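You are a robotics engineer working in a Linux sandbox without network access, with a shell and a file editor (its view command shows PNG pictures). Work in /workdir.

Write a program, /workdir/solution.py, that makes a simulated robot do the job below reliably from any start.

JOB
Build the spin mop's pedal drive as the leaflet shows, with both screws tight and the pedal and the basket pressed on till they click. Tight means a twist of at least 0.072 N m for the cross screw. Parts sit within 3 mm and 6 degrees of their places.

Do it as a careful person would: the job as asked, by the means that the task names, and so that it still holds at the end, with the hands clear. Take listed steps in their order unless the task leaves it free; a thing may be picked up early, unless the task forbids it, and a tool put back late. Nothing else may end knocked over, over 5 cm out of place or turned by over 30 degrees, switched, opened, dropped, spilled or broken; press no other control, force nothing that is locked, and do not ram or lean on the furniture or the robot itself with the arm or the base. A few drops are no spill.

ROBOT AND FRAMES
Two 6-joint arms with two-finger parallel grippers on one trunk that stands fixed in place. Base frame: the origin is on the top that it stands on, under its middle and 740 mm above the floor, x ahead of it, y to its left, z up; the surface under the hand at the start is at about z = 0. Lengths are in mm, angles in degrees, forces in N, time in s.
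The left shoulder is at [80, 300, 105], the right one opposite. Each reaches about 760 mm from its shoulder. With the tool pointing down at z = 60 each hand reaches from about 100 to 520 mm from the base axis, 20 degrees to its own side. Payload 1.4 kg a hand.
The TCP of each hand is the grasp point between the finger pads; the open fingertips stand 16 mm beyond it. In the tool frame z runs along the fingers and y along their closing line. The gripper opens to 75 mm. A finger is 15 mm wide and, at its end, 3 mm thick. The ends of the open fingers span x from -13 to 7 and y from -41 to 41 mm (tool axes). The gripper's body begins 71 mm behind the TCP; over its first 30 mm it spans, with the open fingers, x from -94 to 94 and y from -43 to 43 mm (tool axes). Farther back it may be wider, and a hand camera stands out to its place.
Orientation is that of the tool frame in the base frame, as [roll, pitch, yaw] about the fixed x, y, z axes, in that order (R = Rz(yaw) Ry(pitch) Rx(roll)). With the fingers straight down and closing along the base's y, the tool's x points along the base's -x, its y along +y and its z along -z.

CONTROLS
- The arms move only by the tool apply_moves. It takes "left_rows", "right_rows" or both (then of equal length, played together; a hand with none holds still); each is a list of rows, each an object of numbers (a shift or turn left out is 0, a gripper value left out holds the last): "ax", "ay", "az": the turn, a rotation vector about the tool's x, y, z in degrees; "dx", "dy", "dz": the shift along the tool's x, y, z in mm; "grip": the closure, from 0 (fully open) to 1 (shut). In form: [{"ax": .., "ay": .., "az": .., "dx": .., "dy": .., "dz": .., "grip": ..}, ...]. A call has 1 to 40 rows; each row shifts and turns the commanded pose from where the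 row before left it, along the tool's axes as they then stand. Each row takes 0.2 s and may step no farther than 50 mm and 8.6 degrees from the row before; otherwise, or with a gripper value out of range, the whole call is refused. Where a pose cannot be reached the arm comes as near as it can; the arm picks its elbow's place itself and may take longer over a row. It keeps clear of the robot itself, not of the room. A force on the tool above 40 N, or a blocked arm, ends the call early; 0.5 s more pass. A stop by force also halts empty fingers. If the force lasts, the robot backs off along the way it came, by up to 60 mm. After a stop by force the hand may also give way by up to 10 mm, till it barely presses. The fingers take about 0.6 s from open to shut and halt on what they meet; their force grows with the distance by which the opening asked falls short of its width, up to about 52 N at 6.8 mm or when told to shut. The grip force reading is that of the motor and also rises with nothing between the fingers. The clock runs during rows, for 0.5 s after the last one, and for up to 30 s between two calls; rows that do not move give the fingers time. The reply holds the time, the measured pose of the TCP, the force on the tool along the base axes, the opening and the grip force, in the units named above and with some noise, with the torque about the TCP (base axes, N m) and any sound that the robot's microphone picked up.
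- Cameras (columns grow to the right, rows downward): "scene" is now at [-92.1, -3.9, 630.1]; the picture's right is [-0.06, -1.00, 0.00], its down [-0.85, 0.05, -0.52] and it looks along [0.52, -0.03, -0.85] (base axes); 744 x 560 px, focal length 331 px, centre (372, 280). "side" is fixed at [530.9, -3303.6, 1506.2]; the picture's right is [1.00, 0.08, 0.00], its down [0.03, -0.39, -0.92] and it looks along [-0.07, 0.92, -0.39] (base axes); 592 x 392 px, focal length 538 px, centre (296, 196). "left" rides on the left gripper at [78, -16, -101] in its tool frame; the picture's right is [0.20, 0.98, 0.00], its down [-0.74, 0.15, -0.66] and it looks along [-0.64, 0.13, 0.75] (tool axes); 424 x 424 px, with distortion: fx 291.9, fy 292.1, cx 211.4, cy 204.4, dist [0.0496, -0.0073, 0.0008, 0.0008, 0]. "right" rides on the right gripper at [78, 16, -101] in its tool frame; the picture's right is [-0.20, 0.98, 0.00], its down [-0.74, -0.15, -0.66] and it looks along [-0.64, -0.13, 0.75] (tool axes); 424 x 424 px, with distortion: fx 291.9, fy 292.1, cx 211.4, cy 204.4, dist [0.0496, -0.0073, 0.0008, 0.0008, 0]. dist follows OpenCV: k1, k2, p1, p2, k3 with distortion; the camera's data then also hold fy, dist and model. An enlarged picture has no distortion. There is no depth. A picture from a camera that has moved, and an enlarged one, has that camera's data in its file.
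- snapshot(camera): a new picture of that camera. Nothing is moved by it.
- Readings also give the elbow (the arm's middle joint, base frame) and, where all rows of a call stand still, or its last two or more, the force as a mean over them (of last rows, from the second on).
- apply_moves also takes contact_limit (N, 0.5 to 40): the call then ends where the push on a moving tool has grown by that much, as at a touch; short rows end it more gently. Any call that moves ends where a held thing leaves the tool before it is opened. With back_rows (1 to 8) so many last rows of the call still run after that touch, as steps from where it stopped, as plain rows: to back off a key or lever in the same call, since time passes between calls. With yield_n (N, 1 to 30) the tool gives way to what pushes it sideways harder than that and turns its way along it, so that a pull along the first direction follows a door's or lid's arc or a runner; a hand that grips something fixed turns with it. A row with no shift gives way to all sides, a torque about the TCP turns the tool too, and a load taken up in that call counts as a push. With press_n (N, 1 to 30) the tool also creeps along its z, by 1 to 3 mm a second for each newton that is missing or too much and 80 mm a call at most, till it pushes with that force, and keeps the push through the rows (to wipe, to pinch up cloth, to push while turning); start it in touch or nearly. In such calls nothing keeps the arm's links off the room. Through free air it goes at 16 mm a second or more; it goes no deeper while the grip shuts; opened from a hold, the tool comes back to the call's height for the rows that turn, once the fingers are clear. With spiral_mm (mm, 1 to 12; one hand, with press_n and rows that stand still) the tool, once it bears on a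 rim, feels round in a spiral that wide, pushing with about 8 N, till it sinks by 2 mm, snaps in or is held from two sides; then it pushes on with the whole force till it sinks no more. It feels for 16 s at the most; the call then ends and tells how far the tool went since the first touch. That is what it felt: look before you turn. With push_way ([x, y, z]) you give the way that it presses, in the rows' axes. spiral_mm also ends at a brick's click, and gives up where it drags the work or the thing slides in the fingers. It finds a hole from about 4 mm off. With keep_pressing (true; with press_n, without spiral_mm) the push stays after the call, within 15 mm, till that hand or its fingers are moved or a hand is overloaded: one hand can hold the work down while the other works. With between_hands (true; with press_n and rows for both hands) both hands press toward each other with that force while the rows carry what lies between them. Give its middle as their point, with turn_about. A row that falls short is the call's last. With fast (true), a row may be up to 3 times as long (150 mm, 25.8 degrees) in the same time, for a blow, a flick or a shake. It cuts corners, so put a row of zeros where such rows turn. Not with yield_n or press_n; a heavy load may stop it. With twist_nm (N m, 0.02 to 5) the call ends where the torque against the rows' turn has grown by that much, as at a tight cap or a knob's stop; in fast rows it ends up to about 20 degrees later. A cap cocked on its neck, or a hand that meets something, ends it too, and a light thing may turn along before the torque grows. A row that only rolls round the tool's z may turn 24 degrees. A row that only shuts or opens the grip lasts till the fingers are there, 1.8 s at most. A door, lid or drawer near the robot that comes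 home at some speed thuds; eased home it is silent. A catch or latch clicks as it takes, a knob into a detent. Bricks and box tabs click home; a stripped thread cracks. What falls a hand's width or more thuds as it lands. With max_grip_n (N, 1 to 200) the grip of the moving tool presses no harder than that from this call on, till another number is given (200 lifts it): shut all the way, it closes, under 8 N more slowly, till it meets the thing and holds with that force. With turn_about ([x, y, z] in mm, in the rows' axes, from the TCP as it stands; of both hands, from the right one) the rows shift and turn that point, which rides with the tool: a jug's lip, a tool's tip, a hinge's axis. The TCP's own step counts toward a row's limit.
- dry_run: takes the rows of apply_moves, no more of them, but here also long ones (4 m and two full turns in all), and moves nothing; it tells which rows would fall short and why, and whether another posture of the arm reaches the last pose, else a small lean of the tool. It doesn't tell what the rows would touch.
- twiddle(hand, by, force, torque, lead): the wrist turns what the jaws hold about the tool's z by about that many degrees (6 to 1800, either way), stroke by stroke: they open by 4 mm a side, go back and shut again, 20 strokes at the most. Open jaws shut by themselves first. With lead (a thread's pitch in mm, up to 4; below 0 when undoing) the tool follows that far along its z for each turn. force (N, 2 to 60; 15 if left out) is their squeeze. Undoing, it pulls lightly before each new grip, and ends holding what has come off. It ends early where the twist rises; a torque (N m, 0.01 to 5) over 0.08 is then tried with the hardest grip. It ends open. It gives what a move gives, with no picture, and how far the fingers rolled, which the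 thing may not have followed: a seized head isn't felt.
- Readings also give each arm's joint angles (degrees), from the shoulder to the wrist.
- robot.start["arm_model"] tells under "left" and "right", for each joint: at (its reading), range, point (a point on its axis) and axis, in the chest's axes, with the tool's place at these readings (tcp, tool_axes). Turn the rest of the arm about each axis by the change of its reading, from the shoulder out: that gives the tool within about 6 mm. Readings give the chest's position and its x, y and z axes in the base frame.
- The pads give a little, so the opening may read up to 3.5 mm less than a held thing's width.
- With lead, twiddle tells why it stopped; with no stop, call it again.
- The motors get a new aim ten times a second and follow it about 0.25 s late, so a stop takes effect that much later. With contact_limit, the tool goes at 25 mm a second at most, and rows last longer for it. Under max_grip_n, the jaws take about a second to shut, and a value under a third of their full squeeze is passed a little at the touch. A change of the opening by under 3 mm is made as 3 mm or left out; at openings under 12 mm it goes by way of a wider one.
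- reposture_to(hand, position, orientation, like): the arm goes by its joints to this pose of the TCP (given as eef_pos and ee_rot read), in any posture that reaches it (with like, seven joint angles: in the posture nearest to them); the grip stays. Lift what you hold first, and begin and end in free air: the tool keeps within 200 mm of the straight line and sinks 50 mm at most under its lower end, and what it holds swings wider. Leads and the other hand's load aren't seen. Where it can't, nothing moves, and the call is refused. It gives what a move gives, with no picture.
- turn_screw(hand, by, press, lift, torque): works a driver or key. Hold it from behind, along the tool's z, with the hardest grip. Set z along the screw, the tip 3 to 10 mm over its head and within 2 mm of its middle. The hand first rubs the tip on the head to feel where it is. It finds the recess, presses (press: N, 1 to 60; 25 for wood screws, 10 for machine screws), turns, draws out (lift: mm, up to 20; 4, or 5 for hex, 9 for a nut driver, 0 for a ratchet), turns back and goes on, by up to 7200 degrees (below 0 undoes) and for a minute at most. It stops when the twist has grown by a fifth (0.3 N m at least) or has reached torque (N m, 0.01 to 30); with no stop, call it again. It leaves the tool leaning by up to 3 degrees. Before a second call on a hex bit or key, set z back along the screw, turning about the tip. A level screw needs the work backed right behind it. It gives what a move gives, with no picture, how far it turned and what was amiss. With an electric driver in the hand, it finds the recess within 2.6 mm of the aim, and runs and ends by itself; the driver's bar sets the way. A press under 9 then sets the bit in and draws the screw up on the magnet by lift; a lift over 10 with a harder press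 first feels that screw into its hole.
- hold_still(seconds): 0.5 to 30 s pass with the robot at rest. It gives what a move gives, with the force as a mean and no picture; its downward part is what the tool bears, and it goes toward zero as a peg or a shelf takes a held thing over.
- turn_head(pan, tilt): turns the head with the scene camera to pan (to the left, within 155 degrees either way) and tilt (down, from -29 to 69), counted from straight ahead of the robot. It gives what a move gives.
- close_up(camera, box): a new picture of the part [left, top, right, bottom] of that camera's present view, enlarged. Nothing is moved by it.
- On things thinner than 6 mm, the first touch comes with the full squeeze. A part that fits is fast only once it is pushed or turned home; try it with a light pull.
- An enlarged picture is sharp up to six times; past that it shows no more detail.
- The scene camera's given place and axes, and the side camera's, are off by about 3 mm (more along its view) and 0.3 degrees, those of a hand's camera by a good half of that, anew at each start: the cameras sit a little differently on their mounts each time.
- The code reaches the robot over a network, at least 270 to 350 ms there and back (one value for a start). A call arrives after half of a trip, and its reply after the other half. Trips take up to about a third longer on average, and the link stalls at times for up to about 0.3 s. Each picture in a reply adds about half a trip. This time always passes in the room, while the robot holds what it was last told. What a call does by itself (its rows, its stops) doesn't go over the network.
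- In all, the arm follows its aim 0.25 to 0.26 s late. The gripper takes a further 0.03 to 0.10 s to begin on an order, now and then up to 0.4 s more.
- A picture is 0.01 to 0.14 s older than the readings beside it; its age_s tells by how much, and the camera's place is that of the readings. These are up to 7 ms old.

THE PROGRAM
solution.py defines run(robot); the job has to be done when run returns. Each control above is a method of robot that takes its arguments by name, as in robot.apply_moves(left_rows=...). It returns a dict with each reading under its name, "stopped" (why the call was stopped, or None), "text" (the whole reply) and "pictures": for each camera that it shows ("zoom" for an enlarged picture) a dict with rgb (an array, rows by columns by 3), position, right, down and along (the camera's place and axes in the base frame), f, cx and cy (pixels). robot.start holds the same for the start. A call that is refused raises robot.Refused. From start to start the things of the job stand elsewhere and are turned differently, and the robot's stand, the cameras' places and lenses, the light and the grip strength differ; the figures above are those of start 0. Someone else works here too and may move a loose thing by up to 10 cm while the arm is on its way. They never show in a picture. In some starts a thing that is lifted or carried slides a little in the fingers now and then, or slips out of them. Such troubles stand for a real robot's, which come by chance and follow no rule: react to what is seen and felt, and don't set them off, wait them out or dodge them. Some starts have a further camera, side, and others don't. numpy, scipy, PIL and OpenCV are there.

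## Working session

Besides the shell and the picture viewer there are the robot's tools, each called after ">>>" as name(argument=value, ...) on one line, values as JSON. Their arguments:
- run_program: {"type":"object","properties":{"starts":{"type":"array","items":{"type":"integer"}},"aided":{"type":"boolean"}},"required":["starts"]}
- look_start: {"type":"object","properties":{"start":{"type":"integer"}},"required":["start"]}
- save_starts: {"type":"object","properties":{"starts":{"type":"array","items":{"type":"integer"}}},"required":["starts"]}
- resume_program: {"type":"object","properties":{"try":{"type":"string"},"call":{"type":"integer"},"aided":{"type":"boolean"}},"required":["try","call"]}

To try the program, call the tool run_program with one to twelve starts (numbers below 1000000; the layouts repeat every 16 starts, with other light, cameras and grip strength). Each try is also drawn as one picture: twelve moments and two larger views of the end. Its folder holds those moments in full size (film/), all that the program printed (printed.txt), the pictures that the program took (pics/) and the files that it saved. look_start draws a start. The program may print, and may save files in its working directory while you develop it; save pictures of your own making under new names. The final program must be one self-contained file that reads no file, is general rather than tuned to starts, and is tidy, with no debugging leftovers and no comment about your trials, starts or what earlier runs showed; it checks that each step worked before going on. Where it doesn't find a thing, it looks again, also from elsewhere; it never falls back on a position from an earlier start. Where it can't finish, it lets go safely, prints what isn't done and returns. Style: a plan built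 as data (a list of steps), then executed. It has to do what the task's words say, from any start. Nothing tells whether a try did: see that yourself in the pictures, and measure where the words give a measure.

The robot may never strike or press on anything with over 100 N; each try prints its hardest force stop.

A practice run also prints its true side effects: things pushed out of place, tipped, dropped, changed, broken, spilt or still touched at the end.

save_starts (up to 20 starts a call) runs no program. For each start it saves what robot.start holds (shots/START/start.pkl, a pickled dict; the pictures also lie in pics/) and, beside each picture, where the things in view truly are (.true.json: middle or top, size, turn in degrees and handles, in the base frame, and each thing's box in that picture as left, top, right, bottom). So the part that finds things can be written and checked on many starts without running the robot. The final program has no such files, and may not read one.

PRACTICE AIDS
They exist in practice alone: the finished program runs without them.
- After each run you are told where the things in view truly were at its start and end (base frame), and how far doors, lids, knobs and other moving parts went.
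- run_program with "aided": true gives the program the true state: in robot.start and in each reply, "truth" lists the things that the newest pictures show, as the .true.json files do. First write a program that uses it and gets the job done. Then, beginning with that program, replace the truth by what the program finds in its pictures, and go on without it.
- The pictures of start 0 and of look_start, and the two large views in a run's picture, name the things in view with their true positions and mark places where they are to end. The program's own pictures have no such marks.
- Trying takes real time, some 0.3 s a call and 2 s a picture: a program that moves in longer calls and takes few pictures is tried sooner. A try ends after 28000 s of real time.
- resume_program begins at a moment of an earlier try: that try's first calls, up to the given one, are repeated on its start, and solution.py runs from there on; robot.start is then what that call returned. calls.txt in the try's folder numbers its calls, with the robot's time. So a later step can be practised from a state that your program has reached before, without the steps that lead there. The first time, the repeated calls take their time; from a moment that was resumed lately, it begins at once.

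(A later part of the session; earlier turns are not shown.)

```bash
cd /workdir; cat src/k_hand.py dev/m3.py dev/hook.py dev/build.py dev/lib.py
```

```text
# ---------------------------------------------------------------- taking and setting down

class Lost(Trouble):
    """A thing is not where it was thought to be."""


@dataclass
class Hold:
    """A way to move a thing: the arm, the tool's pose in the thing's frame and the thing's pose at the end."""
    cost: float
    arm: Arm = None
    grasp: np.ndarray = None
    goal: np.ndarray = None


def tips_height(tools):
    return carry(tools, [PAD_X, 0, TIP])[..., 2]


class Handler(Mover):
    """Picks things up and brings them somewhere."""
    GAP, LET_GO, IN_HAND = 5.0, 2.0, doubt([1.2, 0.5, 1.0], [1.5, 3, 3])

    def awkward(self, arm, tools, others):
        """The cost of working at these poses, from which the tool must also get to the other ones."""
        q = arm.joints_for(tools)
        return strain(q) + 0.3 * strain(arm.joints_for(others)) + 2 * lean_of(tools @ pose(DOWN)) ** 2 + np.fmax(q[..., 1] - 0.9, 0)

    def crowded(self, arm, obstacles, tools, others, width):
        """The cost of having little room at these poses and on the way to the other ones."""
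        ends = arm.joints_for(tools), arm.joints_for(others)
        room = np.min([self.room(arm, obstacles, ends[0] + share * (ends[1] - ends[0]), width) for share in (0, 0.4, 1)], axis=0)
        return np.where(room > -7, np.exp(-np.maximum(room, -7) / 2.5), np.inf)

    def backed_off(self, thing, tools, height):
        """The tool's poses, drawn back along the fingers till their tips are so high over the thing."""
        top = carry(thing.pose, thing.kind.shape.corners)[:, 2].max()
        return tools @ shift(z=np.maximum(top + height - tips_height(tools), 0) / np.minimum(tools[..., 2, 2], -0.3))

    def pick_costs(self, arm, thing):
        tools = thing.pose @ thing.kind.grasp.poses
        looks = self.backed_off(thing, tools, 30)
        costs = self.awkward(arm, tools, looks)
        can = np.isfinite(costs)
        if can.any():
            costs[can] += self.crowded(arm, self.obstacles(arm, thing), tools[can], looks[can], thing.kind.grasp.width + 2 * self.GAP)
        return costs

    def best_hold(self, arm, thing, pick_costs, goals, lift):
        """The arm's cheapest way to take the thing and to let it down by 'lift' mm to one of the goals."""
        grasps, best = thing.kind.grasp.poses, Hold(np.inf)
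        tools = goals[:, None] @ grasps
        costs = pick_costs + self.awkward(arm, tools, raised(tools, lift))
        order = np.argsort(costs, axis=None)[:min(np.isfinite(costs).sum(), 1500)]
        obstacles = self.obstacles(arm, thing)
        for first in range(0, len(order), 100):
            i, j = np.unravel_index(order[first:first + 100], costs.shape)
            if costs[i[0], j[0]] > best.cost:
                break
            total = costs[i, j] + self.crowded(arm, obstacles, tools[i, j], raised(tools[i, j], lift), thing.kind.grasp.width + 2 * self.LET_GO)
            k = np.argmin(total)
            if total[k] < best.cost:
                best = Hold(total[k], arm, grasps[j[k]], goals[i[k]])
        return best

    def choose_hold(self, thing, goals, lift):
        holds = [self.best_hold(arm, thing, self.pick_costs(arm, thing), goals, lift) for arm in self.arms.values()]
        return min(holds, key=lambda hold: hold.cost)

    def free_spots(self, thing):
        """Poses in which the thing could lie on the table, well clear of all else."""
        x, y = (grid.ravel() for grid in np.mgrid[140:500:30, -420:421:30])
        reach = thing.kind.shape.radius + 22
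        rim = np.c_[np.r_[ring(0, 0, reach, 12), ring(0, 0, reach / 2, 6), [[0, 0]]], np.full(19, 12)]
        free = self.obstacles(self.arms["left"], thing).room(carry(shift(x, y), rim), 0).min(1) > 11
        centre = carry(thing.kind.lie, thing.kind.shape.centre) * [1, 1, 0]
        turns = spin(radians(np.arange(0, 360, 360 if thing.kind.grasp.yaws is ANY_WAY else 20)))
        return (shift(x[free], y[free])[:, None] @ turns @ pose(at=-centre) @ thing.kind.lie).reshape(-1, 4, 4)

    def choose_relay(self, thing, goals, lift):
        """The best hold for laying the thing down on the table somewhere, from where it can then be taken to a goal."""
        grasps, spots, start = thing.kind.grasp.poses, self.free_spots(thing), (thing.place, thing.parent, thing.spot)
        picks = {arm: self.pick_costs(arm, thing) for arm in self.arms.values()}
        first, second = np.full((2, len(spots)), np.inf)
        for arm in picks:
            there = self.awkward(arm, spots[:, None] @ grasps, raised(spots[:, None] @ grasps, 40))
            last = self.awkward(arm, goals[:, None] @ grasps, raised(goals[:, None] @ grasps, lift)).min(0)
            first, second = np.minimum(first, (there + picks[arm]).min(1)), np.minimum(second, (there + last).min(1))
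        best, costs = Hold(np.inf), first + second + self.dice.uniform(0, 0.5, len(spots))
        for spot in spots[np.argsort(costs)[:min(25, np.isfinite(costs).sum())]]:
            hold = min((self.best_hold(arm, thing, picks[arm], spot[None], 40) for arm in picks), key=lambda hold: hold.cost)
            thing.put(spot)
            hold.cost += self.choose_hold(thing, goals, lift).cost
            thing.place, thing.parent, thing.spot = start
            best = min(best, hold, key=lambda hold: hold.cost)
        return best

    def see_before_pick(self, arm, thing, reach):
        if not self.sight(arm.hand, thing.parent or thing, reach):
            raise Lost(f"the {thing.name} is not where it was seen")
        if thing.parent:
            self.see_spring(self.picture(arm.hand, thing.middle, 20))

    def see_spring(self, view):
        """Finds how the spring lies on its rest, and how its coil is turned."""
        spring, rest = self.things["spring"], self.things["rest"]
        others, rolls = self.hiding(view, spring, spring.middle), radians(np.arange(0, 360, 24))
        starts = rest.pose @ shift(x=np.array([-1, 1])[:, None], z=SPRING_ON_REST) @ spin(rolls, 1)
        found = max((fit(view, spring_shape(), T, doubt([0.6, 0.4, 0.4], [0.5, 8, 1]), 0.6, others, rest.pose[:3, :3])
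                     for T in starts.reshape(-1, 4, 4)), key=lambda f: f.merit)
        place = inv(rest.pose) @ found.pose
        say('spring', found.merit, place[:3, 3], degrees(np.arctan2(place[0, 2], place[2, 2])))
        if found.merit < 0.5:
            raise Lost("the spring is not on its rest")
        spring.kind.shape, spring.place = spring_shape(np.arctan2(place[0, 2], place[2, 2])), pose(at=place[:3, 3])

    def pick(self, thing, hold):
        arm, grasp = hold.arm, thing.kind.grasp
        pinch = carry(inv(hold.grasp), grasp.centre)
        self.acquaint(arm)
        if (thing.pose @ hold.grasp)[2, 0] < -0.45:
            self.travel(arm, self.vantage(arm, thing.middle, (170, 220)), grasp.width + 2 * self.GAP)
            self.see_before_pick(arm, thing, 12)
        self.travel(arm, arm.joints_for(self.backed_off(thing, thing.pose @ hold.grasp, 30)), grasp.width + 2 * self.GAP)
        self.see_before_pick(arm, thing, 12)
        arm.hover(thing.pose @ hold.grasp, 14)
        self.see_before_pick(arm, thing, 4)
        target = thing.pose @ hold.grasp
        n0 = _Dev.n
        arm.settle(target, pinch)
        n1 = _Dev.n
        short = arm.sink(target, pinch)
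        say('pick short', short, 'calls', n1 - n0, _Dev.n - n1, 'miss', carry(inv(target) @ arm.pose, pinch) - pinch)
        arm.set_fingers(0, grasp.force)
        say('closed', arm.width, arm.reply[arm.hand + '_grip_force'], 'miss', carry(inv(target) @ arm.pose, pinch) - pinch)
        held = inv(arm.pose) @ thing.pose
        twist = to_twist(held @ hold.grasp)[3:] * [0, 1, 0]
        arm.load = thing
        thing.put(pose(at=carry(held, grasp.centre) * [1, 0, 1]) @ from_twist(np.r_[0, 0, 0, twist]) @ pose(at=-pinch) @ inv(hold.grasp), arm)
        arm.line(raised(arm.pose, 25), 8)
        self.see_load(arm)

    def see_load(self, arm, reach=3):
        thing = arm.load
        view = self.picture(arm.hand, thing.middle, thing.kind.shape.radius + reach + 3)
        return self.sight_rider(view, thing, [thing.pose], reach, self.IN_HAND) > self.GOOD

    def line_up(self, arm, host, seat, height, lift):
        """Brings the load to where the shoulder alone lets it down to this height over its seat, looking on the way."""
        def over(height):
            return raised(host.pose @ seat, height) @ inv(arm.load.place)

        self.travel(arm, arm.joints_for(over(lift)))
        self.see_load(arm)
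        self.sight(arm.hand, host, 8)
        arm.hover(over(height), 5)
        self.sight(arm.hand, host, 4)
        arm.settle(over(height), arm.load.place[:3, 3])
        return over

    def let_go(self, arm, parent):
        thing = arm.load
        place = inv(parent.pose) @ thing.pose if parent else levelled(thing.pose @ inv(thing.kind.lie)) @ thing.kind.lie
        arm.follow(arm.q[None], free=False)
        arm.set_fingers(thing.kind.grasp.width + 2 * self.LET_GO)
        arm.load = None
        thing.put(place, parent)
        arm.follow(arm.q - np.outer([0.3, 0.6, 1], [0, 12 / norm(arm.levers(arm.pose[:3, 3])[:, 1]), 0, 0, 0, 0]))
        arm.line(self.backed_off(thing, arm.pose, 25), 6)

    def lay_down(self, arm, place):
        tool = place @ inv(arm.load.place)
        self.travel(arm, arm.joints_for(raised(tool, 40)))
        self.see_load(arm)
        tool = place @ inv(arm.load.place)
        arm.hover(tool, 9)
        arm.sink(tool, arm.load.place[:3, 3], 1.0)
        self.let_go(arm, None)

    def fetch(self, thing, goals, lift):
        """Takes the thing in a hand so that it can get to one of the goals, by way of the table if need be."""
        for _ in range(3):
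            hold = self.choose_hold(thing, goals, lift)
            relay = self.choose_relay(thing, goals, lift) if hold.cost > 9 and not thing.parent else Hold(np.inf)
            say(thing.name, 'direct', hold.cost, 'relay', relay.cost)
            if hold.cost < relay.cost + 4:
                self.pick(thing, hold)
                return hold
            if relay.arm is None:
                break
            self.pick(thing, relay)
            self.lay_down(relay.arm, relay.goal)
        raise Trouble(f"no hand can bring the {thing.name} to its place")
def seats_for(b,name):
    S=lambda x,y,z,a:shift(x,y,z)@spin(np.array(a,float))
    if name=='bar': return S(CHANNEL_X,-42,4.3,[0]),5,33
    if name=='spring':
        end=carry(b.things['bar'].place,[0,57,0])[1]
        return S(-52.5,(end+44.6)/2,10.2,[0,pi]),8,35
    if name=='yellow gear': return S(PINS[name],AXLE_Y,4.5,radians(np.arange(0,360,15))),27,48
    yy=yaw_of(b.things['yellow gear'].place) if name in('spindle','white gear') else 0
    if name=='spindle': return S(PINS[name],AXLE_Y,4.5,pi+pi/12-yy*22/12+np.arange(12)*pi/6),22,48
    if name=='white gear': return S(PINS[name],AXLE_Y,4.5,pi/28-(yy-pi)*10/28+np.arange(28)*pi/14),27,48
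    if name=='cover': return S(0,0,12.5,[0]),33,72
    if name=='pedal': return b.things['bar'].place@S(*PEG,9.55,[0,pi]),9,36
    if name=='basket': return b.things['spindle'].place@S(0,0,46,SQUARE_PHASE+np.arange(4)*pi/2),18,38
    return S(*POSTS[name=='screw 2'],31,radians(np.arange(0,360,10))),6.5,30
def rel(b,t,seat):
    x=to_twist(inv(b.things['housing'].pose@seat)@t.pose); return np.r_[x[:3],degrees(x[3:])].round(1)
def check(b,arm,t,seat):
    h=b.things['housing']; b.sight(arm.hand,h,4)
    b.sight_rider(b.picture(arm.hand,t.middle,t.kind.shape.radius+8),t,[h.pose@seat,t.pose],3,doubt(1.5,2)); say('after',rel(b,t,seat))
def put_in(b,name):
    t=b.things[name]; h=b.things['housing']
    if name=='spring': t.put(shift(z=SPRING_ON_REST),b.things['rest'])
    seats,entry,lift=seats_for(b,name); hold=b.fetch(t,h.pose@seats,lift); seat=inv(h.pose)@hold.goal; arm=hold.arm
    seat=seats[np.argmin([norm(to_twist(inv(s)@seat)[3:]) for s in seats])]
    say(name,arm.hand,'tilt',degrees(lean_of(hold.goal@hold.grasp@pose(DOWN))),'q',degrees(arm.joints_for(hold.goal@hold.grasp)))
    over=b.line_up(arm,h,seat,entry,lift); pt=t.place[:3,3]
    say('lined up',rel(b,t,seat))
    if entry>12:
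        say('entered',arm.sink(over(entry-4),pt),rel(b,t,seat))
        arm.line(over(3),2.5,free=False); say('lowered',rel(b,t,seat),arm.force)
    say('short',arm.sink(over(-3),pt),rel(b,t,seat),arm.force)
    b.picture(arm.hand); b.picture('scene',t.middle,60)
    if name in('pedal','basket'):
        _dump(b,name+' on')
        for F in (5,10,15,20,26,32):
            r=robot_.apply_moves(**{arm.hand+'_rows':[{}]*10},press_n=F,push_way=(-arm.pose[2,:3]).tolist()); arm.read(r); arm.aim=None
            say('press',F,rel(b,t,seat),arm.force,r['text'][-300:] if F==5 else '')
        b.see_load(arm); say(rel(b,t,seat))
    b.let_go(arm,h); check(b,arm,t,seat)
    if 'screw' in name: b.picture('scene',t.middle,25)
def run(robot):
    global robot_; robot_=robot
    names=['bar','spring','yellow gear','spindle','white gear','cover','screw 1','screw 2','pedal','basket']
    if _BLOB: b=_restore(Handler,robot,_BLOB); names=names[names.index(_LABEL):]
    else: b=Handler(robot); b.survey(b.overview()); b.take_stock()
    for name in names:
        _dump(b,name); put_in(b,name)
    _dump(b,'end')
# ---------------------------------------------------------------- DEV HOOK
import pickle as _pk, time as _time, base64 as _b64, zlib as _zl, traceback as _tb
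np.set_printoptions(precision=2, suppress=True, linewidth=200)
class _Dev:
    n = 0; t = 0; fits = []; calls = []; states = {}; log = None; truth = []; pics = {}
def say(*a):
    if _Dev.log is None: _Dev.log = open('log.txt', 'w')
    print(f'[{_Dev.n} {_Dev.t:.0f}s]', *a, file=_Dev.log, flush=True)
class _Spy:
    def __init__(s, robot): s._r, s.start, s.Refused = robot, robot.start, robot.Refused
    def __getattr__(s, name):
        def call(**k):
            r = getattr(s._r, name)(**k); _Dev.n += 1; _Dev.t = r.get('t', _Dev.t)
            if name != 'close_up':
                _Dev.calls.append((_Dev.n, name, {a: b for a, b in k.items() if 'rows' not in a}, {a: b for a, b in r.items() if a not in ('pictures', 'truth')}))
                odd = {a: b for a, b in r.items() if b and a not in ('t', 'text', 'pictures', 'truth') and not a.startswith(('left_', 'right_', 'chest', 'head')) and 'allow a turn' not in a}
                if odd: say('  reply', name, odd)
            else:
                r['pictures']['zoom']['n'] = _Dev.n; _Dev.pics[_Dev.n] = cv2.imencode('.jpg', r['pictures']['zoom']['rgb'], [cv2.IMWRITE_JPEG_QUALITY, 93, cv2.IMWRITE_JPEG_SAMPLING_FACTOR, cv2.IMWRITE_JPEG_SAMPLING_FACTOR_444])[1]
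                if 'truth' in r: _Dev.truth.append((_Dev.n, r['truth']))
            return r
        return call
_view_init = View.__init__
def _vi(self, picture, *a, **k):
    _view_init(self, picture, *a, **k); self.n = picture.get('n', -1)
View.__init__ = _vi
_fitted = Bench.fitted
def _f(self, view, thing, starts, reach, spread, *a, **k):
    f = _fitted(self, view, thing, starts, reach, spread, *a, **k)
    if view.size[0] < 800:
        arm = self.arms.get(view.camera)
        _Dev.fits.append(dict(n=view.n, name=thing.name, cam=view.camera, f=view.f, centre=view.centre, pose=view.pose, white=view.white, covers=[c.astype(np.float32) for c in view.covers],
            starts=np.array(starts), reach=reach, spread=spread, found=f.pose, merit=(f.outline, f.edges, f.share), held=isinstance(thing.parent, Arm),
            axes=thing.parent.pose[:3, :3] if thing.parent else np.eye(3), others=[(t.name, t.pose) for t in self.known(thing)], hand=arm and (arm.width, arm.pose)))
        c = thing.kind.shape.centre; d = carry(f.pose, c) - carry(starts[0], c); r = degrees(Rotation.from_matrix(f.pose[:3, :3] @ starts[0][:3, :3].T).as_rotvec())
        if isinstance(thing.parent, Arm): d, r = d @ thing.parent.pose[:3, :3], r @ thing.parent.pose[:3, :3]
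        if view.camera != 'scene' or f.merit > .55: say(f'  fit {view.camera} {thing.name}{" (held)" if isinstance(thing.parent, Arm) else ""} {f.outline:.2f}/{f.edges:.2f} sh{f.share:.2f} d', d.round(1), 'r', r.round(1))
    return f
Bench.fitted = _f
_send = Arm.send
def _s(self, aims, *a, **k):
    ok = _send(self, aims, *a, **k); _Dev.calls[-1][2].update(hand=self.hand, aim=aims[-1], q=self.q, rows=len(aims), tool=self.pose); return ok
Arm.send = _s
def _dump(b, label):
    key = lambda p: None if p is None else ('arm', p.hand) if isinstance(p, Arm) else ('thing', p.name)
    plain = lambda o, *skip: {k: v for k, v in vars(o).items() if k not in skip}
    _Dev.states[label] = _pk.dumps(dict(n=_Dev.n, model=plain(b.model, 'sightings'), sightings=[vars(s) for s in b.model.sightings], clutter=np.packbits(b.clutter.taken),
        arms={h: dict(plain(a, 'robot', 'model', 'load', 'reply'), load=a.load and a.load.name) for h, a in b.arms.items()},
        things={k: dict(plain(t, 'kind', 'parent'), parent=key(t.parent)) for k, t in b.things.items()},
        lenses={k: dict(f=v.f, cx=v.centre[0] + .5, cy=v.centre[1] + .5, size=v.size, white=v.white) for k, v in b.lenses.items()},
        rest=plain(b, 'robot', 'model', 'clutter', 'arms', 'things', 'lenses')))
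    say('=== STATE', label)
def _restore(cls, robot, blob):
    S = _pk.loads(blob); b = cls.__new__(cls); b.robot = robot; _Dev.n = S['n']
    b.model = Calibration.__new__(Calibration); vars(b.model).update(S['model']); b.model.sightings = [Sighting(**s) for s in S['sightings']]
    b.clutter = Clutter(); b.clutter.taken = np.unpackbits(S['clutter'])[:b.clutter.taken.size].reshape(Clutter.SIZE) > 0
    b.clutter.apart = cv2.distanceTransform((~b.clutter.taken).astype(np.uint8), cv2.DIST_L2, 5).clip(0, 250) * Clutter.CELL
    b.lenses = {k: View(dict(v, rgb=np.zeros((*v['size'][::-1], 3), np.uint8)), np.eye(4), v['white']) for k, v in S['lenses'].items()}
    table = kinds(); b.things = {k: Thing(k, table[k.rstrip(' 12')]) for k in S['things']}; b.arms = {}
    for h, a in S['arms'].items():
        arm = b.arms[h] = Arm(robot, h, b.model); vars(arm).update(a); arm.load = b.things.get(a['load'])
    for k, t in S['things'].items():
        vars(b.things[k]).update(t); p = t['parent']; b.things[k].parent = p and (b.arms if p[0] == 'arm' else b.things)[p[1]]
    vars(b).update(S['rest']); return b
def _save():
    _pk.dump(dict(fits=_Dev.fits, calls=_Dev.calls, states=_Dev.states, truth=_Dev.truth, pics=_Dev.pics), open('log.pkl', 'wb'))
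def _guard(f):
    def run(robot):
        t0 = _time.process_time()
        try: f(_Spy(robot))
        except Exception: say(_tb.format_exc()); print(_tb.format_exc()[-700:])
        say('cpu', _time.process_time() - t0); _save()
    return run
"""build.py [dev main file] [try state-label]   (no args: the final program)"""
import sys,glob,pickle,base64,zlib
src='\n\n'.join(open(f).read().strip('\n')+'\n' for f in sorted(glob.glob('/workdir/src/[a-z]_*.py')))
if len(sys.argv)>1:
    src+='\n\n'+open('/workdir/dev/hook.py').read()+'\n_BLOB = None\n'
    if len(sys.argv)>2:
        blob=pickle.load(open(f'/workdir/runs/{sys.argv[2]}/log.pkl','rb'))['states'][sys.argv[3]]
        src+=f"_LABEL = {sys.argv[3]!r}\n_BLOB = _zl.decompress(_b64.b64decode({base64.b64encode(zlib.compress(blob))!r}))\n"
        print('resume at call',pickle.loads(blob)['n'])
    src+=open('/workdir/dev/'+sys.argv[1]).read()+'\nrun = _guard(run)\n'
compile(src,'solution.py','exec'); open('/workdir/solution.py','w').write(src)
import glob,pickle,time,sys
sys.path.insert(0,'/workdir/dev')
for _f in sorted(glob.glob('/workdir/src/[a-y]_*.py')): exec(compile(open(_f).read(),_f,'exec'))
from util import sheet, load
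np.set_printoptions(precision=2,suppress=True,linewidth=170)
def overlay(view,items,others=(),scale=2):
    im=cv2.resize(view.raw,None,fx=scale,fy=scale,interpolation=cv2.INTER_CUBIC)
    for shape,T in items:
        e=Edges(view,shape,T,others,2500)
        if not len(e.points): continue
        at,_=e.drawn(inv(view.pose)@T)
        for a,o in zip(((at+.5)*scale-.5).round().astype(int),e.outline):
            cv2.circle(im,tuple(map(int,a)),1 if scale>1.5 else 0,(255,0,255) if o else (255,255,0),-1)
    return im
def bundle(build,x,step,items,pose_of,reach=(4,3,2.5,2.5,2.5,2.5)):
    """items: (view, others, key); pose_of(x,key) -> pose. Least squares on the distance to found edge points."""
    from scipy.spatial import cKDTree
    from scipy.optimize import least_squares
    x0=x.copy()
    for r in reach:
        S=build(x); obs=[]
        for v,o,key in items:
            T=pose_of(x,key); e=Edges(v,S,T,o,600); found,n,w=e.search(inv(v.pose)@T,r); obs.append((v,key,e.index,e.outward*(np.abs(S.marks[2][e.index,2])*(S.marks[4][e.index]==WIRE))[:,None],found,n,w,S.marks[0][e.index]))
        base=S; w0=np.abs(S.marks[2][:,2]).max()
        def res(y):
            S=build(x+y*step,base); out=[]
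            for v,key,idx,off,found,n,w,_ in obs:
                p=S.marks[0][idx]+off*np.abs(S.marks[2][:,2]).max()/w0
                out.append(((found-v.project(carry(pose_of(x+y*step,key),p)))*n).sum(1)*np.sqrt(w))
            return np.r_[np.concatenate(out),(x+y*step-x0)/step*.3]
        s=least_squares(res,np.zeros(len(x)),loss='cauchy',f_scale=.5,diff_step=None,jac=lambda y:np.array([(res(y+d*.02)-res(y))/.02 for d in np.eye(len(y))]).T,max_nfev=5); x=x+s.x*step
    return x
class Fake:
    """Serves saved scene tiles."""
    def __init__(s,n,k=0):
        s.L=load(f'009_start{n}'); s.start=dict(s.L['start']); s.use(k); s.truth=[]
        for t in s.L['truth']:
            if not any(u['name']==t['name'] and norm(np.subtract(u['centre'],t['centre']))<5 for u in s.truth): s.truth.append(t)
    def use(s,k):
        S=s.L['sets'][k]; T=S['tiles']; s.start.update(S['read']); s.p=T[0]
        s.big=np.vstack([np.hstack([t['rgb'] for t in T[3*j:3*j+3]]) for j in range(3)])
    def close_up(s,camera,box):
        z=744/(box[2]-box[0])/3; M=np.float32([[z,0,-3*box[0]*z+(z-1)/2],[0,z,-3*box[1]*z+(z-1)/2]])
        src=s.big if z>=1 else cv2.GaussianBlur(s.big,(0,0),.35/z)
        return {'pictures':{'zoom':dict(s.p,rgb=cv2.warpAffine(src,M,(744,560),flags=cv2.INTER_CUBIC),f=s.p['f']*z,cx=(s.p['cx']-3*box[0])*z,cy=(s.p['cy']-3*box[1])*z)}}
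exec(open('/workdir/dev/hook.py').read().split('_view_init = View')[0].split('class _Dev')[0])
def restore(run,label,cls=None):
    """Bench state of a try, with a dummy robot."""
    src=open('/workdir/dev/hook.py').read(); g=dict(globals()); exec(src[src.index('class _Dev'):src.index('def say')]+src[src.index('def _restore'):src.index('def _save')],g)
    class R: start=pickle.load(open('/workdir/shots/0/start.pkl','rb'))
    return g['_restore'](cls or globals().get('Builder',Mover),R,load(run)['states'][label])
```

```bash
cd /workdir; grep -v "fit scene" runs/014_start16/log.txt | grep -v "  fit " | cut -c1-220 | head -120
```

```text
[46 53s] === STATE bar
[46 53s] bar direct 4.776758430285743 relay inf
[69 86s] pick short -1.3168452489792575 calls 1 6 miss [-0.83 -0.2   1.45]
[70 87s] closed 16.0 30.5 miss [-0.84 -0.19  1.45]
[72 89s] bar left tilt 7.999999999999981 q [-41.47  43.61 -24.77 -27.82   2.01  29.33]
[79 100s] lined up [ 0.4  1.  10.3  1.1  0.7 -0.2]
[87 108s] short 3.0906220449722177 [-0.2 -0.5  0.1 -0.3  1.3 -0.2] [-0.9  1.   7.4]
[95 115s] after [-0.  -3.1  4.7 -2.1  4.1  0.4]
[95 115s] === STATE spring
[95 115s] spring direct 12.395062923740614 relay inf
[98 119s] spring 0.702 [ 1.51 -1.96  9.81] -71.07307180062651
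[101 123s] spring 0.628 [ 1.57 -1.93  9.79] -93.8125679026251
[106 130s] pick short -0.7759867150857609 calls 1 4 miss [0.35 0.86 0.69]
[107 132s] closed 10.6 13.1 miss [-0.23  0.94  0.83]
[109 133s] spring left tilt 23.937969492260095 q [-39.69  46.48 -28.32 -41.81   8.26  25.62]
[115 141s] lined up [-0.4 -1.  13.6 -0.7  0.4 -0. ]
[118 144s] short 10.669267191474663 [-0.1 -0.8  7.7 -0.1 -0.1 -0. ] [-1.4  0.2  3.8]
[126 150s] after [-0.1 -0.8  7.7 -0.1 -0.1 -0. ]
[126 150s] === STATE yellow gear
[126 150s] yellow gear direct 1.3250846592758172 relay inf
[153 195s] pick short 0.16416366438804175 calls 3 4 miss [ 0.05  1.28 -0.19]
[154 196s] closed 14.8 25.4 miss [0.54 0.79 1.06]
[156 198s] yellow gear right tilt 16.05209445549096 q [ 29.23  34.48 -13.07 -32.34  -3.76 -10.31]
[162 205s] lined up [ 0.2 -0.1 28.9 -0.2 -0.9 -0.2]
[165 208s] entered -0.9211345050532529 [-0.2  0.4 22.1  0.6 -0.7 -0.2]
[166 211s] lowered [-0.2  0.3  5.4 -0.   0.1 -0. ] [0.8 0.8 1.2]
[174 219s] short 2.6688665724762117 [ 0.   0.8 -0.3  0.8  0.2 -0.1] [-3.7 -1.8  4. ]
[182 226s] after [ 0.1 -0.2 -0.  -0.2  0.1 -0.1]
[182 226s] === STATE spindle
[182 226s] spindle direct 2.3234835959659894 relay inf
[194 242s] pick short -2.649861931571394 calls 3 5 miss [1.12 0.68 2.43]
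[195 243s] closed 11.8 29.3 miss [1.46 0.95 3.36]
[197 245s] spindle right tilt 16.05575089150226 q [ 24.78  28.05  -4.97 -34.49  -1.12  -1.12]
[205 254s] lined up [ 0.3 -0.2 26.3 -0.2 -0.7  0.1]
[208 257s] entered 0.018315560198992387 [-0.7  0.  18.   0.   0.4  0.1]
[209 260s] lowered [-0.5  1.   1.2  0.2  0.4  0. ] [0.7 0.3 0.9]
[214 265s] short 2.9318447678192214 [-0.4  1.1 -0.1  0.2  0.6  0. ] [-3.9 -1.7  4.2]
[222 272s] after [-2.  -0.1  1.4  0.3 -0.1  0.4]
[222 272s] === STATE white gear
[222 272s] white gear direct 1.8484737799761486 relay inf
[236 291s] pick short 0.3079272243213502 calls 5 4 miss [ 0.71 -0.57 -0.65]
[237 292s] closed 14.1 27.5 miss [ 0.57 -0.61 -0.71]
[239 294s] white gear left tilt 24.37492573108245 q [-40.99  40.23 -21.16 -45.26  -4.03  -2.94]
[246 302s] lined up [-0.1 -0.1 27.   0.2  0.   0.1]
[249 306s] entered -2.61570667401584 [-1.3  0.4 20.4  0.3  0.8  0.1]
[250 308s] lowered [-0.4  0.3  7.8 -0.1  0.1 -0. ] [ 3.3 -3.5  2.7]
[252 310s] short 9.92848928771916 [-0.3 -0.1  6.9 -0.1  0.4 -0.1] [-4.6  3.6  3.9]
[260 316s] after [-0.3  0.4  7.7  3.  -0.4  1.5]
[260 316s] === STATE cover
[260 316s] cover direct 6.616642126108637 relay inf
[271 331s] pick short 0.20245525944526932 calls 3 4 miss [ 0.16 -0.74 -0.15]
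[272 333s] closed 15.6 30.7 miss [ 0.12 -0.59  0.18]
[274 335s] cover left tilt 24.058711617299174 q [-32.1   46.23 -27.65 -28.23 -24.58 111.46]
[282 348s] lined up [-0.3  0.6 32.  -0.   0.   0. ]
[283 349s] entered -0.27652903688172614 [-0.9 -0.4 28.7 -0.5  0.3  0. ]
[284 352s] lowered [ 0.  -0.4  6.2 -0.1  0.1 -0. ] [ 6.3 -2.6  0.4]
[287 355s] short 8.097382959649444 [ 0.8 -0.   5.1 -0.4  0.  -0.1] [ 1.8 -0.1  4.4]
[295 362s] after [-0.4 -0.   4.3 -0.5  2.7 -0.3]
[295 362s] === STATE screw 1
[295 362s] screw 1 direct 14.385638651399518 relay 17.441874244512157
[299 376s]   reply apply_moves {'left hand out of reach, approached as far as the arm can': "row 1 (row 1: the arm would meet the robot's body; short by 9.0 mm and 1.0 degrees)"}
[299 376s] Traceback (most recent call last):
  File "solution.py", line 1726, in run
    try: f(_Spy(robot))
         ~^^^^^^^^^^^^^
  File "solution.py", line 1778, in run
    _dump(b,name); put_in(b,name)
                   ~~~~~~^^^^^^^^
  File "solution.py", line 1754, in put_in
    seats,entry,lift=seats_for(b,name); hold=b.fetch(t,h.pose@seats,lift); seat=inv(h.pose)@hold.goal; arm=hold.arm
                                             ~~~~~~~^^^^^^^^^^^^^^^^^^^^^
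  File "solution.py", line 1648, in fetch
    self.pick(thing, hold)
    ~~~~~~~~~^^^^^^^^^^^^^
  File "solution.py", line 1587, in pick
    arm.hover(thing.pose @ hold.grasp, 14)
    ~~~~~~~~~^^^^^^^^^^^^^^^^^^^^^^^^^^^^^
  File "solution.py", line 1030, in hover
    self.line(self.model.frames(self.hand, self.lifted(T, height), self.slack)[-1], step)
    ~~~~~~~~~^^^^^^^^^^^^^^^^^^^^^^^^^^^^^^^^^^^^^^^^^^^^^^^^^^^^^^^^^^^^^^^^^^^^^^^^^^^^
  File "solution.py", line 1022, in line
    self.follow(self.joints_for(self.between(self.pose, T, step)), width, free)
    ~~~~~~~~~~~^^^^^^^^^^^^^^^^^^^^^^^^^^^^^^^^^^^^^^^^^^^^^^^^^^^^^^^^^^^^^^^^
  File "solution.py", line 1010, in follow
    raise Trouble(f"the {self.hand} arm was stopped: {self.reply['stopped'] or 'out of reach'}")
<run_path>.Trouble: the left arm was stopped: out of reach

[299 376s] cpu 33.2345796
```

```bash
cd /workdir; grep -v "fit scene" runs/014_start18/log.txt | grep -v "  fit " | cut -c1-220 | head -100; echo; cat runs/014_start19/log.txt | cut -c1-200 | tail -50; cat dev/v.py dev/c.py dev/util.py; ls runs/014_start16
```

```text
[42 57s] === STATE bar
[42 57s] bar direct 4.760400065694332 relay inf
[68 94s] pick short -1.2962937344660386 calls 6 4 miss [1.96 1.17 0.79]
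[69 96s] closed 16.2 25.8 miss [1.24 0.64 0.93]
[71 98s] bar left tilt 15.999999999999995 q [-54.19  42.89 -24.18 -28.38  12.55  53.44]
[77 106s] lined up [ 0.7  0.1  5.8 -0.  -0.1  0. ]
[83 112s] short 3.3507160642878873 [ 0.  -0.6  0.4 -0.6  0.8 -0.1] [-3.2  3.6  4.2]
[91 120s] after [ 0.2 -3.   4.2 -1.7  3.4  0.3]
[91 120s] === STATE spring
[91 120s] spring direct 7.847849113120343 relay inf
[94 124s] spring 0.704 [ 1.55 -2.38  9.6 ] -79.46064071004334
[97 128s] spring 0.664 [ 1.57 -1.37 10.37] -53.86519676408918
[102 136s] pick short -0.7085563707826488 calls 2 3 miss [ 0.28 -0.44  0.65]
[103 137s] closed 10.4 11.8 miss [ 0.16 -0.74  1.07]
[105 139s] spring left tilt 23.95768157898195 q [-48.48  50.58 -36.51 -30.4   17.56  46.33]
[112 148s] lined up [-0.7 -0.2 14.2  0.1  0.9  0.2]
[116 152s] short 9.045298000904605 [-0.1  0.1  6.   0.6  0.2 -0. ] [-3.3  5.   4.6]
[124 159s] after [-0.1  0.1  6.   0.6  0.2 -0. ]
[124 159s] === STATE yellow gear
[124 159s] yellow gear direct 1.5290296910770464 relay inf
[151 206s] pick short -0.033880976854810285 calls 5 5 miss [ 1.66 -1.33 -0.2 ]
[152 208s] closed 14.4 26.0 miss [ 0.78 -0.82 -0.98]
[154 209s] yellow gear right tilt 7.880084300728419 q [ 25.91  24.27   1.85 -37.05  -0.2   -4.66]
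[160 219s] lined up [ 0.9  0.1 33.1  0.2 -0.6 -0.1]
[163 222s] entered -0.6410515300913744 [-1.2 -0.1 22.4 -0.4  1.  -0.1]
[164 225s] lowered [-1.3 -1.3  1.5 -0.2  0.3  0.3] [ 2.6  1.7 -0.3]
[170 232s] short 2.0236005590679866 [-1.2 -0.5 -1.  -0.4  0.7  0.3] [-1.2 -0.9  4.6]
[178 239s] after [-0.1 -0.2 -0.   0.1 -0.3 -0.3]
[178 239s] === STATE spindle
[178 239s] spindle direct 1.769277153637997 relay inf
[189 254s] pick short 0.40668453294361484 calls 3 4 miss [-1.23 -0.81  0.11]
[190 255s] closed 12.1 31.4 miss [-1.35 -0.83  0.16]
[192 257s] spindle right tilt 24.10669128589862 q [ 20.16   5.74  24.52 -57.59  -0.53   1.43]
[199 266s] lined up [ 0.8 -0.9 27.  -0.3 -0.7 -0.2]
[203 270s] entered -2.5681695912858373 [-1.1  0.9 15.4  1.1  0.8 -0.2]
[204 272s] lowered [-0.9  1.   3.1  0.1  0.3  0.1] [3.1 0.3 0.9]
[210 278s] short 2.863571971027646 [-0.2  0.7 -0.1  0.6  0.9  0.1] [-1.2 -1.1  6.5]
[218 286s] after [-0.3  0.2  0.5 -0.3 -0.1  0.7]
[218 286s] === STATE white gear
[218 286s] white gear direct 1.309307004466174 relay inf
[226 298s] pick short 0.18598047523774142 calls 1 3 miss [-0.1  -0.07 -0.16]
[227 300s] closed 14.9 27.2 miss [ 1.55 -0.07  2.55]
[229 301s] white gear right tilt 16.044447560776533 q [ 32.5   21.08   6.08 -46.46  -1.19  -3.2 ]
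[236 311s] lined up [-0.1  0.6 29.5  0.3 -0.8  0.1]
[238 314s] entered -0.01619053532031245 [-0.4 -0.7 23.  -0.6 -0.7  0.1]
[239 316s] lowered [-0.1  0.   9.9 -0.3  0.1 -0.1] [1.4 0.6 6.4]
[241 318s] short 12.75048801919425 [-0.   0.5  9.7 -0.6  0.2 -0.1] [-4.6 -3.4  2.6]
[249 325s] after [-0.4 -0.   9.5  2.1  2.9 -0.4]
[249 325s] === STATE cover
[249 325s] cover direct inf relay 3.8741432172735437
[261 343s] pick short 0.6278445001017978 calls 3 4 miss [ 0.04 -0.06 -0.64]
[262 344s] closed 15.5 25.9 miss [ 0.29 -0.22 -0.29]
[274 361s] cover direct 2.4906940477720116 relay inf
[285 377s] pick short -1.5773471272799782 calls 2 4 miss [ 1.2  -0.56  1.29]
[286 379s] closed 15.5 31.4 miss [ 0.49 -0.21  1.86]
[288 380s] cover right tilt 16.11303515108343 q [ 28.03  20.23   3.79 -35.13  15.24  66.51]
[294 389s] lined up [-0.1  0.1 36.2  0.4  0.2  0.2]
[295 390s] entered 0.02325241922870447 [ 0.2 -1.1 29.  -0.6 -0.3  0.1]
[296 393s] lowered [-0.5  0.8  8.   0.1  0.  -0.1] [1.7 0.  5.9]
[298 396s] short 10.353524698703673 [-0.8  1.1  7.4 -0.2 -0.1 -0.1] [-3.9 -2.   3.2]
[306 402s] after [-3.   1.   5.9 -0.   3.8 -0.2]
[306 402s] === STATE screw 1
[306 402s] screw 1 direct inf relay inf
[306 402s] Traceback (most recent call last):
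  File "solution.py", line 1726, in run
    try: f(_Spy(robot))
         ~^^^^^^^^^^^^^
  File "solution.py", line 1778, in run
    _dump(b,name); put_in(b,name)
                   ~~~~~~^^^^^^^^
  File "solution.py", line 1754, in put_in
    seats,entry,lift=seats_for(b,name); hold=b.fetch(t,h.pose@seats,lift); seat=inv(h.pose)@hold.goal; arm=hold.arm
                                             ~~~~~~~^^^^^^^^^^^^^^^^^^^^^
  File "solution.py", line 1654, in fetch
    raise Trouble(f"no hand can bring the {thing.name} to its place")
<run_path>.Trouble: no hand can bring the screw 1 to its place

[306 402s] cpu 37.909796933

[5 0s]   fit scene housing 1.00/0.96 sh1.00 d [ 1.2 -0.  -1.2] r [-0.2 -0.7 -0.1]
[6 0s]   fit scene cover 1.00/0.99 sh0.83 d [ 2.6 -1.2  0.8] r [ 0.  -0.1  0.1]
[7 0s]   fit scene white gear 0.88/0.80 sh1.00 d [ 1.7 -2.   0.4] r [-0.  -0.1  0.1]
[8 0s]   fit scene yellow gear 0.94/0.78 sh1.00 d [ 5.4 -3.7 -1. ] r [-0.1  0.1 -0.1]
[9 0s]   fit scene bar 1.00/0.93 sh1.00 d [ 1.7 -2.2  1.2] r [ 0.2 -0.4 -0.1]
[10 0s]   fit scene pedal 0.99/0.82 sh1.00 d [ 1.4 -3.5 -0.8] r [ 0.2 -1.3  1.2]
[11 0s]   fit scene rest 0.75/0.50 sh0.72 d [ 1.7 -4.7  0.6] r [ 0.  -0.8 -1.9]
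[12 0s]   fit scene rest 0.94/0.93 sh1.00 d [ 5.3 -1.6 -3.8] r [ 0.4 -0.2  1.3]
[13 0s]   fit scene screw 1 0.66/0.60 sh1.00 d [ 7.3 -1.9  0.6] r [-0.2  0.1 73.1]
[14 0s]   fit scene screw 1 0.93/0.91 sh1.00 d [ 0.7 -2.8  3.2] r [ 0.2  0.8 -1.6]
[15 0s]   fit scene screw 2 0.57/0.54 sh1.00 d [ 3.  -0.9  0.1] r [-0.1  0.1  1.7]
[16 0s]   fit scene screw 2 0.64/0.63 sh1.00 d [ 1.2 -4.3  0.8] r [ -1.   -0.1 -16.2]
[20 0s]   fit scene screw 2 0.74/0.66 sh1.00 d [4.  1.3 0.1] r [-0.1 -0.2 -3.6]
[29 32s]   fit scene spindle 1.00/0.88 sh1.00 d [ 1.5 -0.8 -1.2] r [0.2 0.2 0.6]
[30 32s]   fit scene screw 2 0.89/0.79 sh1.00 d [1.4 1.2 0.6] r [ 0.6 -0.8 32.4]
[37 45s]   fit scene basket 0.83/0.85 sh1.00 d [-1.8  1.3  1.2] r [ 0.2  0.3 -3.2]
[39 54s] === STATE bar
[39 54s] bar direct inf relay inf
[39 54s] Traceback (most recent call last):
  File "solution.py", line 1726, in run
    try: f(_Spy(robot))
         ~^^^^^^^^^^^^^
  File "solution.py", line 1778, in run
    _dump(b,name); put_in(b,name)
                   ~~~~~~^^^^^^^^
  File "solution.py", line 1754, in put_in
    seats,entry,lift=seats_for(b,name); hold=b.fetch(t,h.pose@seats,lift); seat=inv(h.pose)@hold.goal; arm=hold.arm
                                             ~~~~~~~^^^^^^^^^^^^^^^^^^^^^
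  File "solution.py", line 1654, in fetch
    raise Trouble(f"no hand can bring the {thing.name} to its place")
<run_path>.Trouble: no hand can bring the bar to its place

[39 54s] cpu 19.815757833
"""v.py run n1 n2 ... : pictures with the last fit drawn (prefix r = raw)"""
from lib import *
from PIL import Image
K=kinds()
import functools
load=functools.cache(load)
def raw(run,n): return cv2.imdecode(load(run)['pics'][n],1) if 'pics' in load(run) else np.array(Image.open(f'/workdir/runs/{run}/pics/{mapped(run,n)}').convert('RGB'))
def mapped(run,n):
    cs=[int(l.split()[0]) for l in open(f'/workdir/runs/{run}/calls.txt') if 'close_up' in l]
    return sorted(f.split('/')[-1] for f in glob.glob(f'/workdir/runs/{run}/pics/*zoom.png'))[cs.index(n)]
def view_of(run,F):
    return View(dict(rgb=raw(run,F['n']),f=F['f'],cx=F['centre'][0]+.5,cy=F['centre'][1]+.5),F['pose'],F['white'],F['covers'],F['cam'])
def others_of(F):
    return [(K[n.rstrip(' 12')].shape,T) for n,T in F['others'] if norm(T[:3,3]-F['found'][:3,3])<200]+([(fingers(F['hand'][0]),F['hand'][1])] if F['hand'] else [])
if __name__=='__main__':
    run=sys.argv[1]; L=load(run); ims=[]; args=sys.argv[2:]
    for a in args:
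        n=int(a.lstrip('r')); Fs={F['name']:F for F in L['fits'] if F['n']==n}
        if a[0]=='r' or not Fs: im=raw(run,n)
        else:
            for k,F in enumerate(Fs.values()):
                v=view_of(run,F)
                if k: v.raw=im
                im=overlay(v,[(K[F['name'].rstrip(' 12')].shape,F['found'])],others_of(F),1)
        ims.append(im if im.shape[1]<500 else cv2.resize(im,(563,424),interpolation=cv2.INTER_AREA)[:,70:494])
    sheet(ims,'a.png',min(3,len(ims)) if len(ims)!=4 else 2,1,args)
"""c.py run first last : aims and readings"""
from lib import *
L=load(sys.argv[1]); a,b=map(int,sys.argv[2:4]); prev={}
for n,name,k,r in L['calls']:
    if 'aim' not in k:
        if a<=n<=b: print(n,name,k,r.get('stopped'))
        continue
    h=k['hand']; p=prev.get(h); prev[h]=k
    if a<=n<=b and p: print(n,k['rows'],'daim',degrees(k['aim']-p['aim']).round(1),'dq',degrees(k['q']-p['q']).round(1),'lag',degrees(k['q']-k['aim']).round(1),'dp',(k['tool'][:3,3]-p['tool'][:3,3]).round(1),'F',np.array(r[h+'_contact_force']).round(0),'w',r[h+'_width'])
import pickle, numpy as np, cv2
from PIL import Image
def sheet(ims,out,cols=3,scale=1.0,labels=None):
    ims=[np.ascontiguousarray(i) for i in ims]
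    if scale!=1: ims=[cv2.resize(i,None,fx=scale,fy=scale,interpolation=cv2.INTER_AREA if scale<1 else cv2.INTER_CUBIC) for i in ims]
    h=max(i.shape[0] for i in ims); w=max(i.shape[1] for i in ims); rows=(len(ims)+cols-1)//cols
    W=np.zeros((rows*h,cols*w,3),np.uint8)
    for k,i in enumerate(ims):
        i=i.copy()
        if labels: cv2.putText(i,str(labels[k]),(4,14),0,.5,(255,255,0),1)
        W[(k//cols)*h:(k//cols)*h+i.shape[0],(k%cols)*w:(k%cols)*w+i.shape[1]]=i
    Image.fromarray(W).save('/workdir/pics/'+out)
def load(n): return pickle.load(open(f'/workdir/runs/{n}/log.pkl','rb'))
calls.txt
film
film.png
log.pkl
log.txt
pics
printed.txt
solution.py
```

```bash
cd /workdir/dev; grep -n "fit" ../runs/014_start16/log.txt | sed -n '1,200p' | awk -F'[][]' '{split($2,a," "); if (a[1]>=72 && a[1]<=130) print}' | cut -c1-160; python v.py 014_start16 r88 r89 95 r119 r120 r126
```

```text
41:[72 89s]   fit left bar (held) 0.90/0.76 sh0.51 d [-0.6  0.5 -0.2] r [-4.1 -0.8  1. ]
43:[74 94s]   fit left bar (held) 1.00/0.86 sh0.54 d [ 0.5  0.  -0.7] r [ 4.9  1.1 -1. ]
44:[75 94s]   fit left housing 0.94/0.92 sh0.52 d [0.2 0.7 0.3] r [-0.1  0.2  0.1]
45:[77 97s]   fit left housing 0.89/0.91 sh0.48 d [-0.5  0.5 -0.2] r [ 0.1  0.1 -0. ]
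48:[94 115s]   fit left housing 0.89/0.92 sh0.63 d [-0.1  0.  -0. ] r [ 0.   0.2 -0.1]
49:[95 115s]   fit left bar 0.85/0.78 sh0.92 d [-2.9  0.1  4.7] r [4.5 1.  0.4]
53:[97 119s]   fit left rest 0.89/0.90 sh1.00 d [-0.4 -0.5 -2.2] r [-0.2 -0.3  0.1]
55:[100 123s]   fit left rest 0.84/0.79 sh0.97 d [ 1.1 -0.   0.7] r [ 0.4 -2.3 -0.3]
59:[109 133s]   fit left spring (held) 0.63/0.63 sh0.87 d [-0.3  0.8  0.4] r [ 1.6  0.2 -1.2]
61:[111 136s]   fit left spring (held) 0.67/0.67 sh0.86 d [-0.  -0.   0.1] r [ 2.9 -0.2 -0.9]
62:[112 136s]   fit left housing 0.99/0.90 sh0.43 d [0.7 1.1 0.5] r [-0.  0. -0.]
63:[114 139s]   fit left housing 0.98/0.91 sh0.40 d [-0.9 -0.7 -0. ] r [-0.   0.1 -0.1]
66:[125 150s]   fit left housing 0.99/0.92 sh0.45 d [ 0.2 -0.1  0.8] r [-0.  -0.2 -0. ]
67:[126 150s]   fit left spring 0.47/0.47 sh0.75 d [-1.   2.4  0.1] r [-1.4  1.   1.9]
71:[130 158s]   fit right housing 0.39/0.51 sh0.92 d [-22.2 -21.7  -0.4] r [-5.7  3.  -0.9]
72:[130 158s]   fit right housing 0.43/0.54 sh0.93 d [ 3.4  4.  -3.6] r [-0.4 -1.4 -0.9]
```

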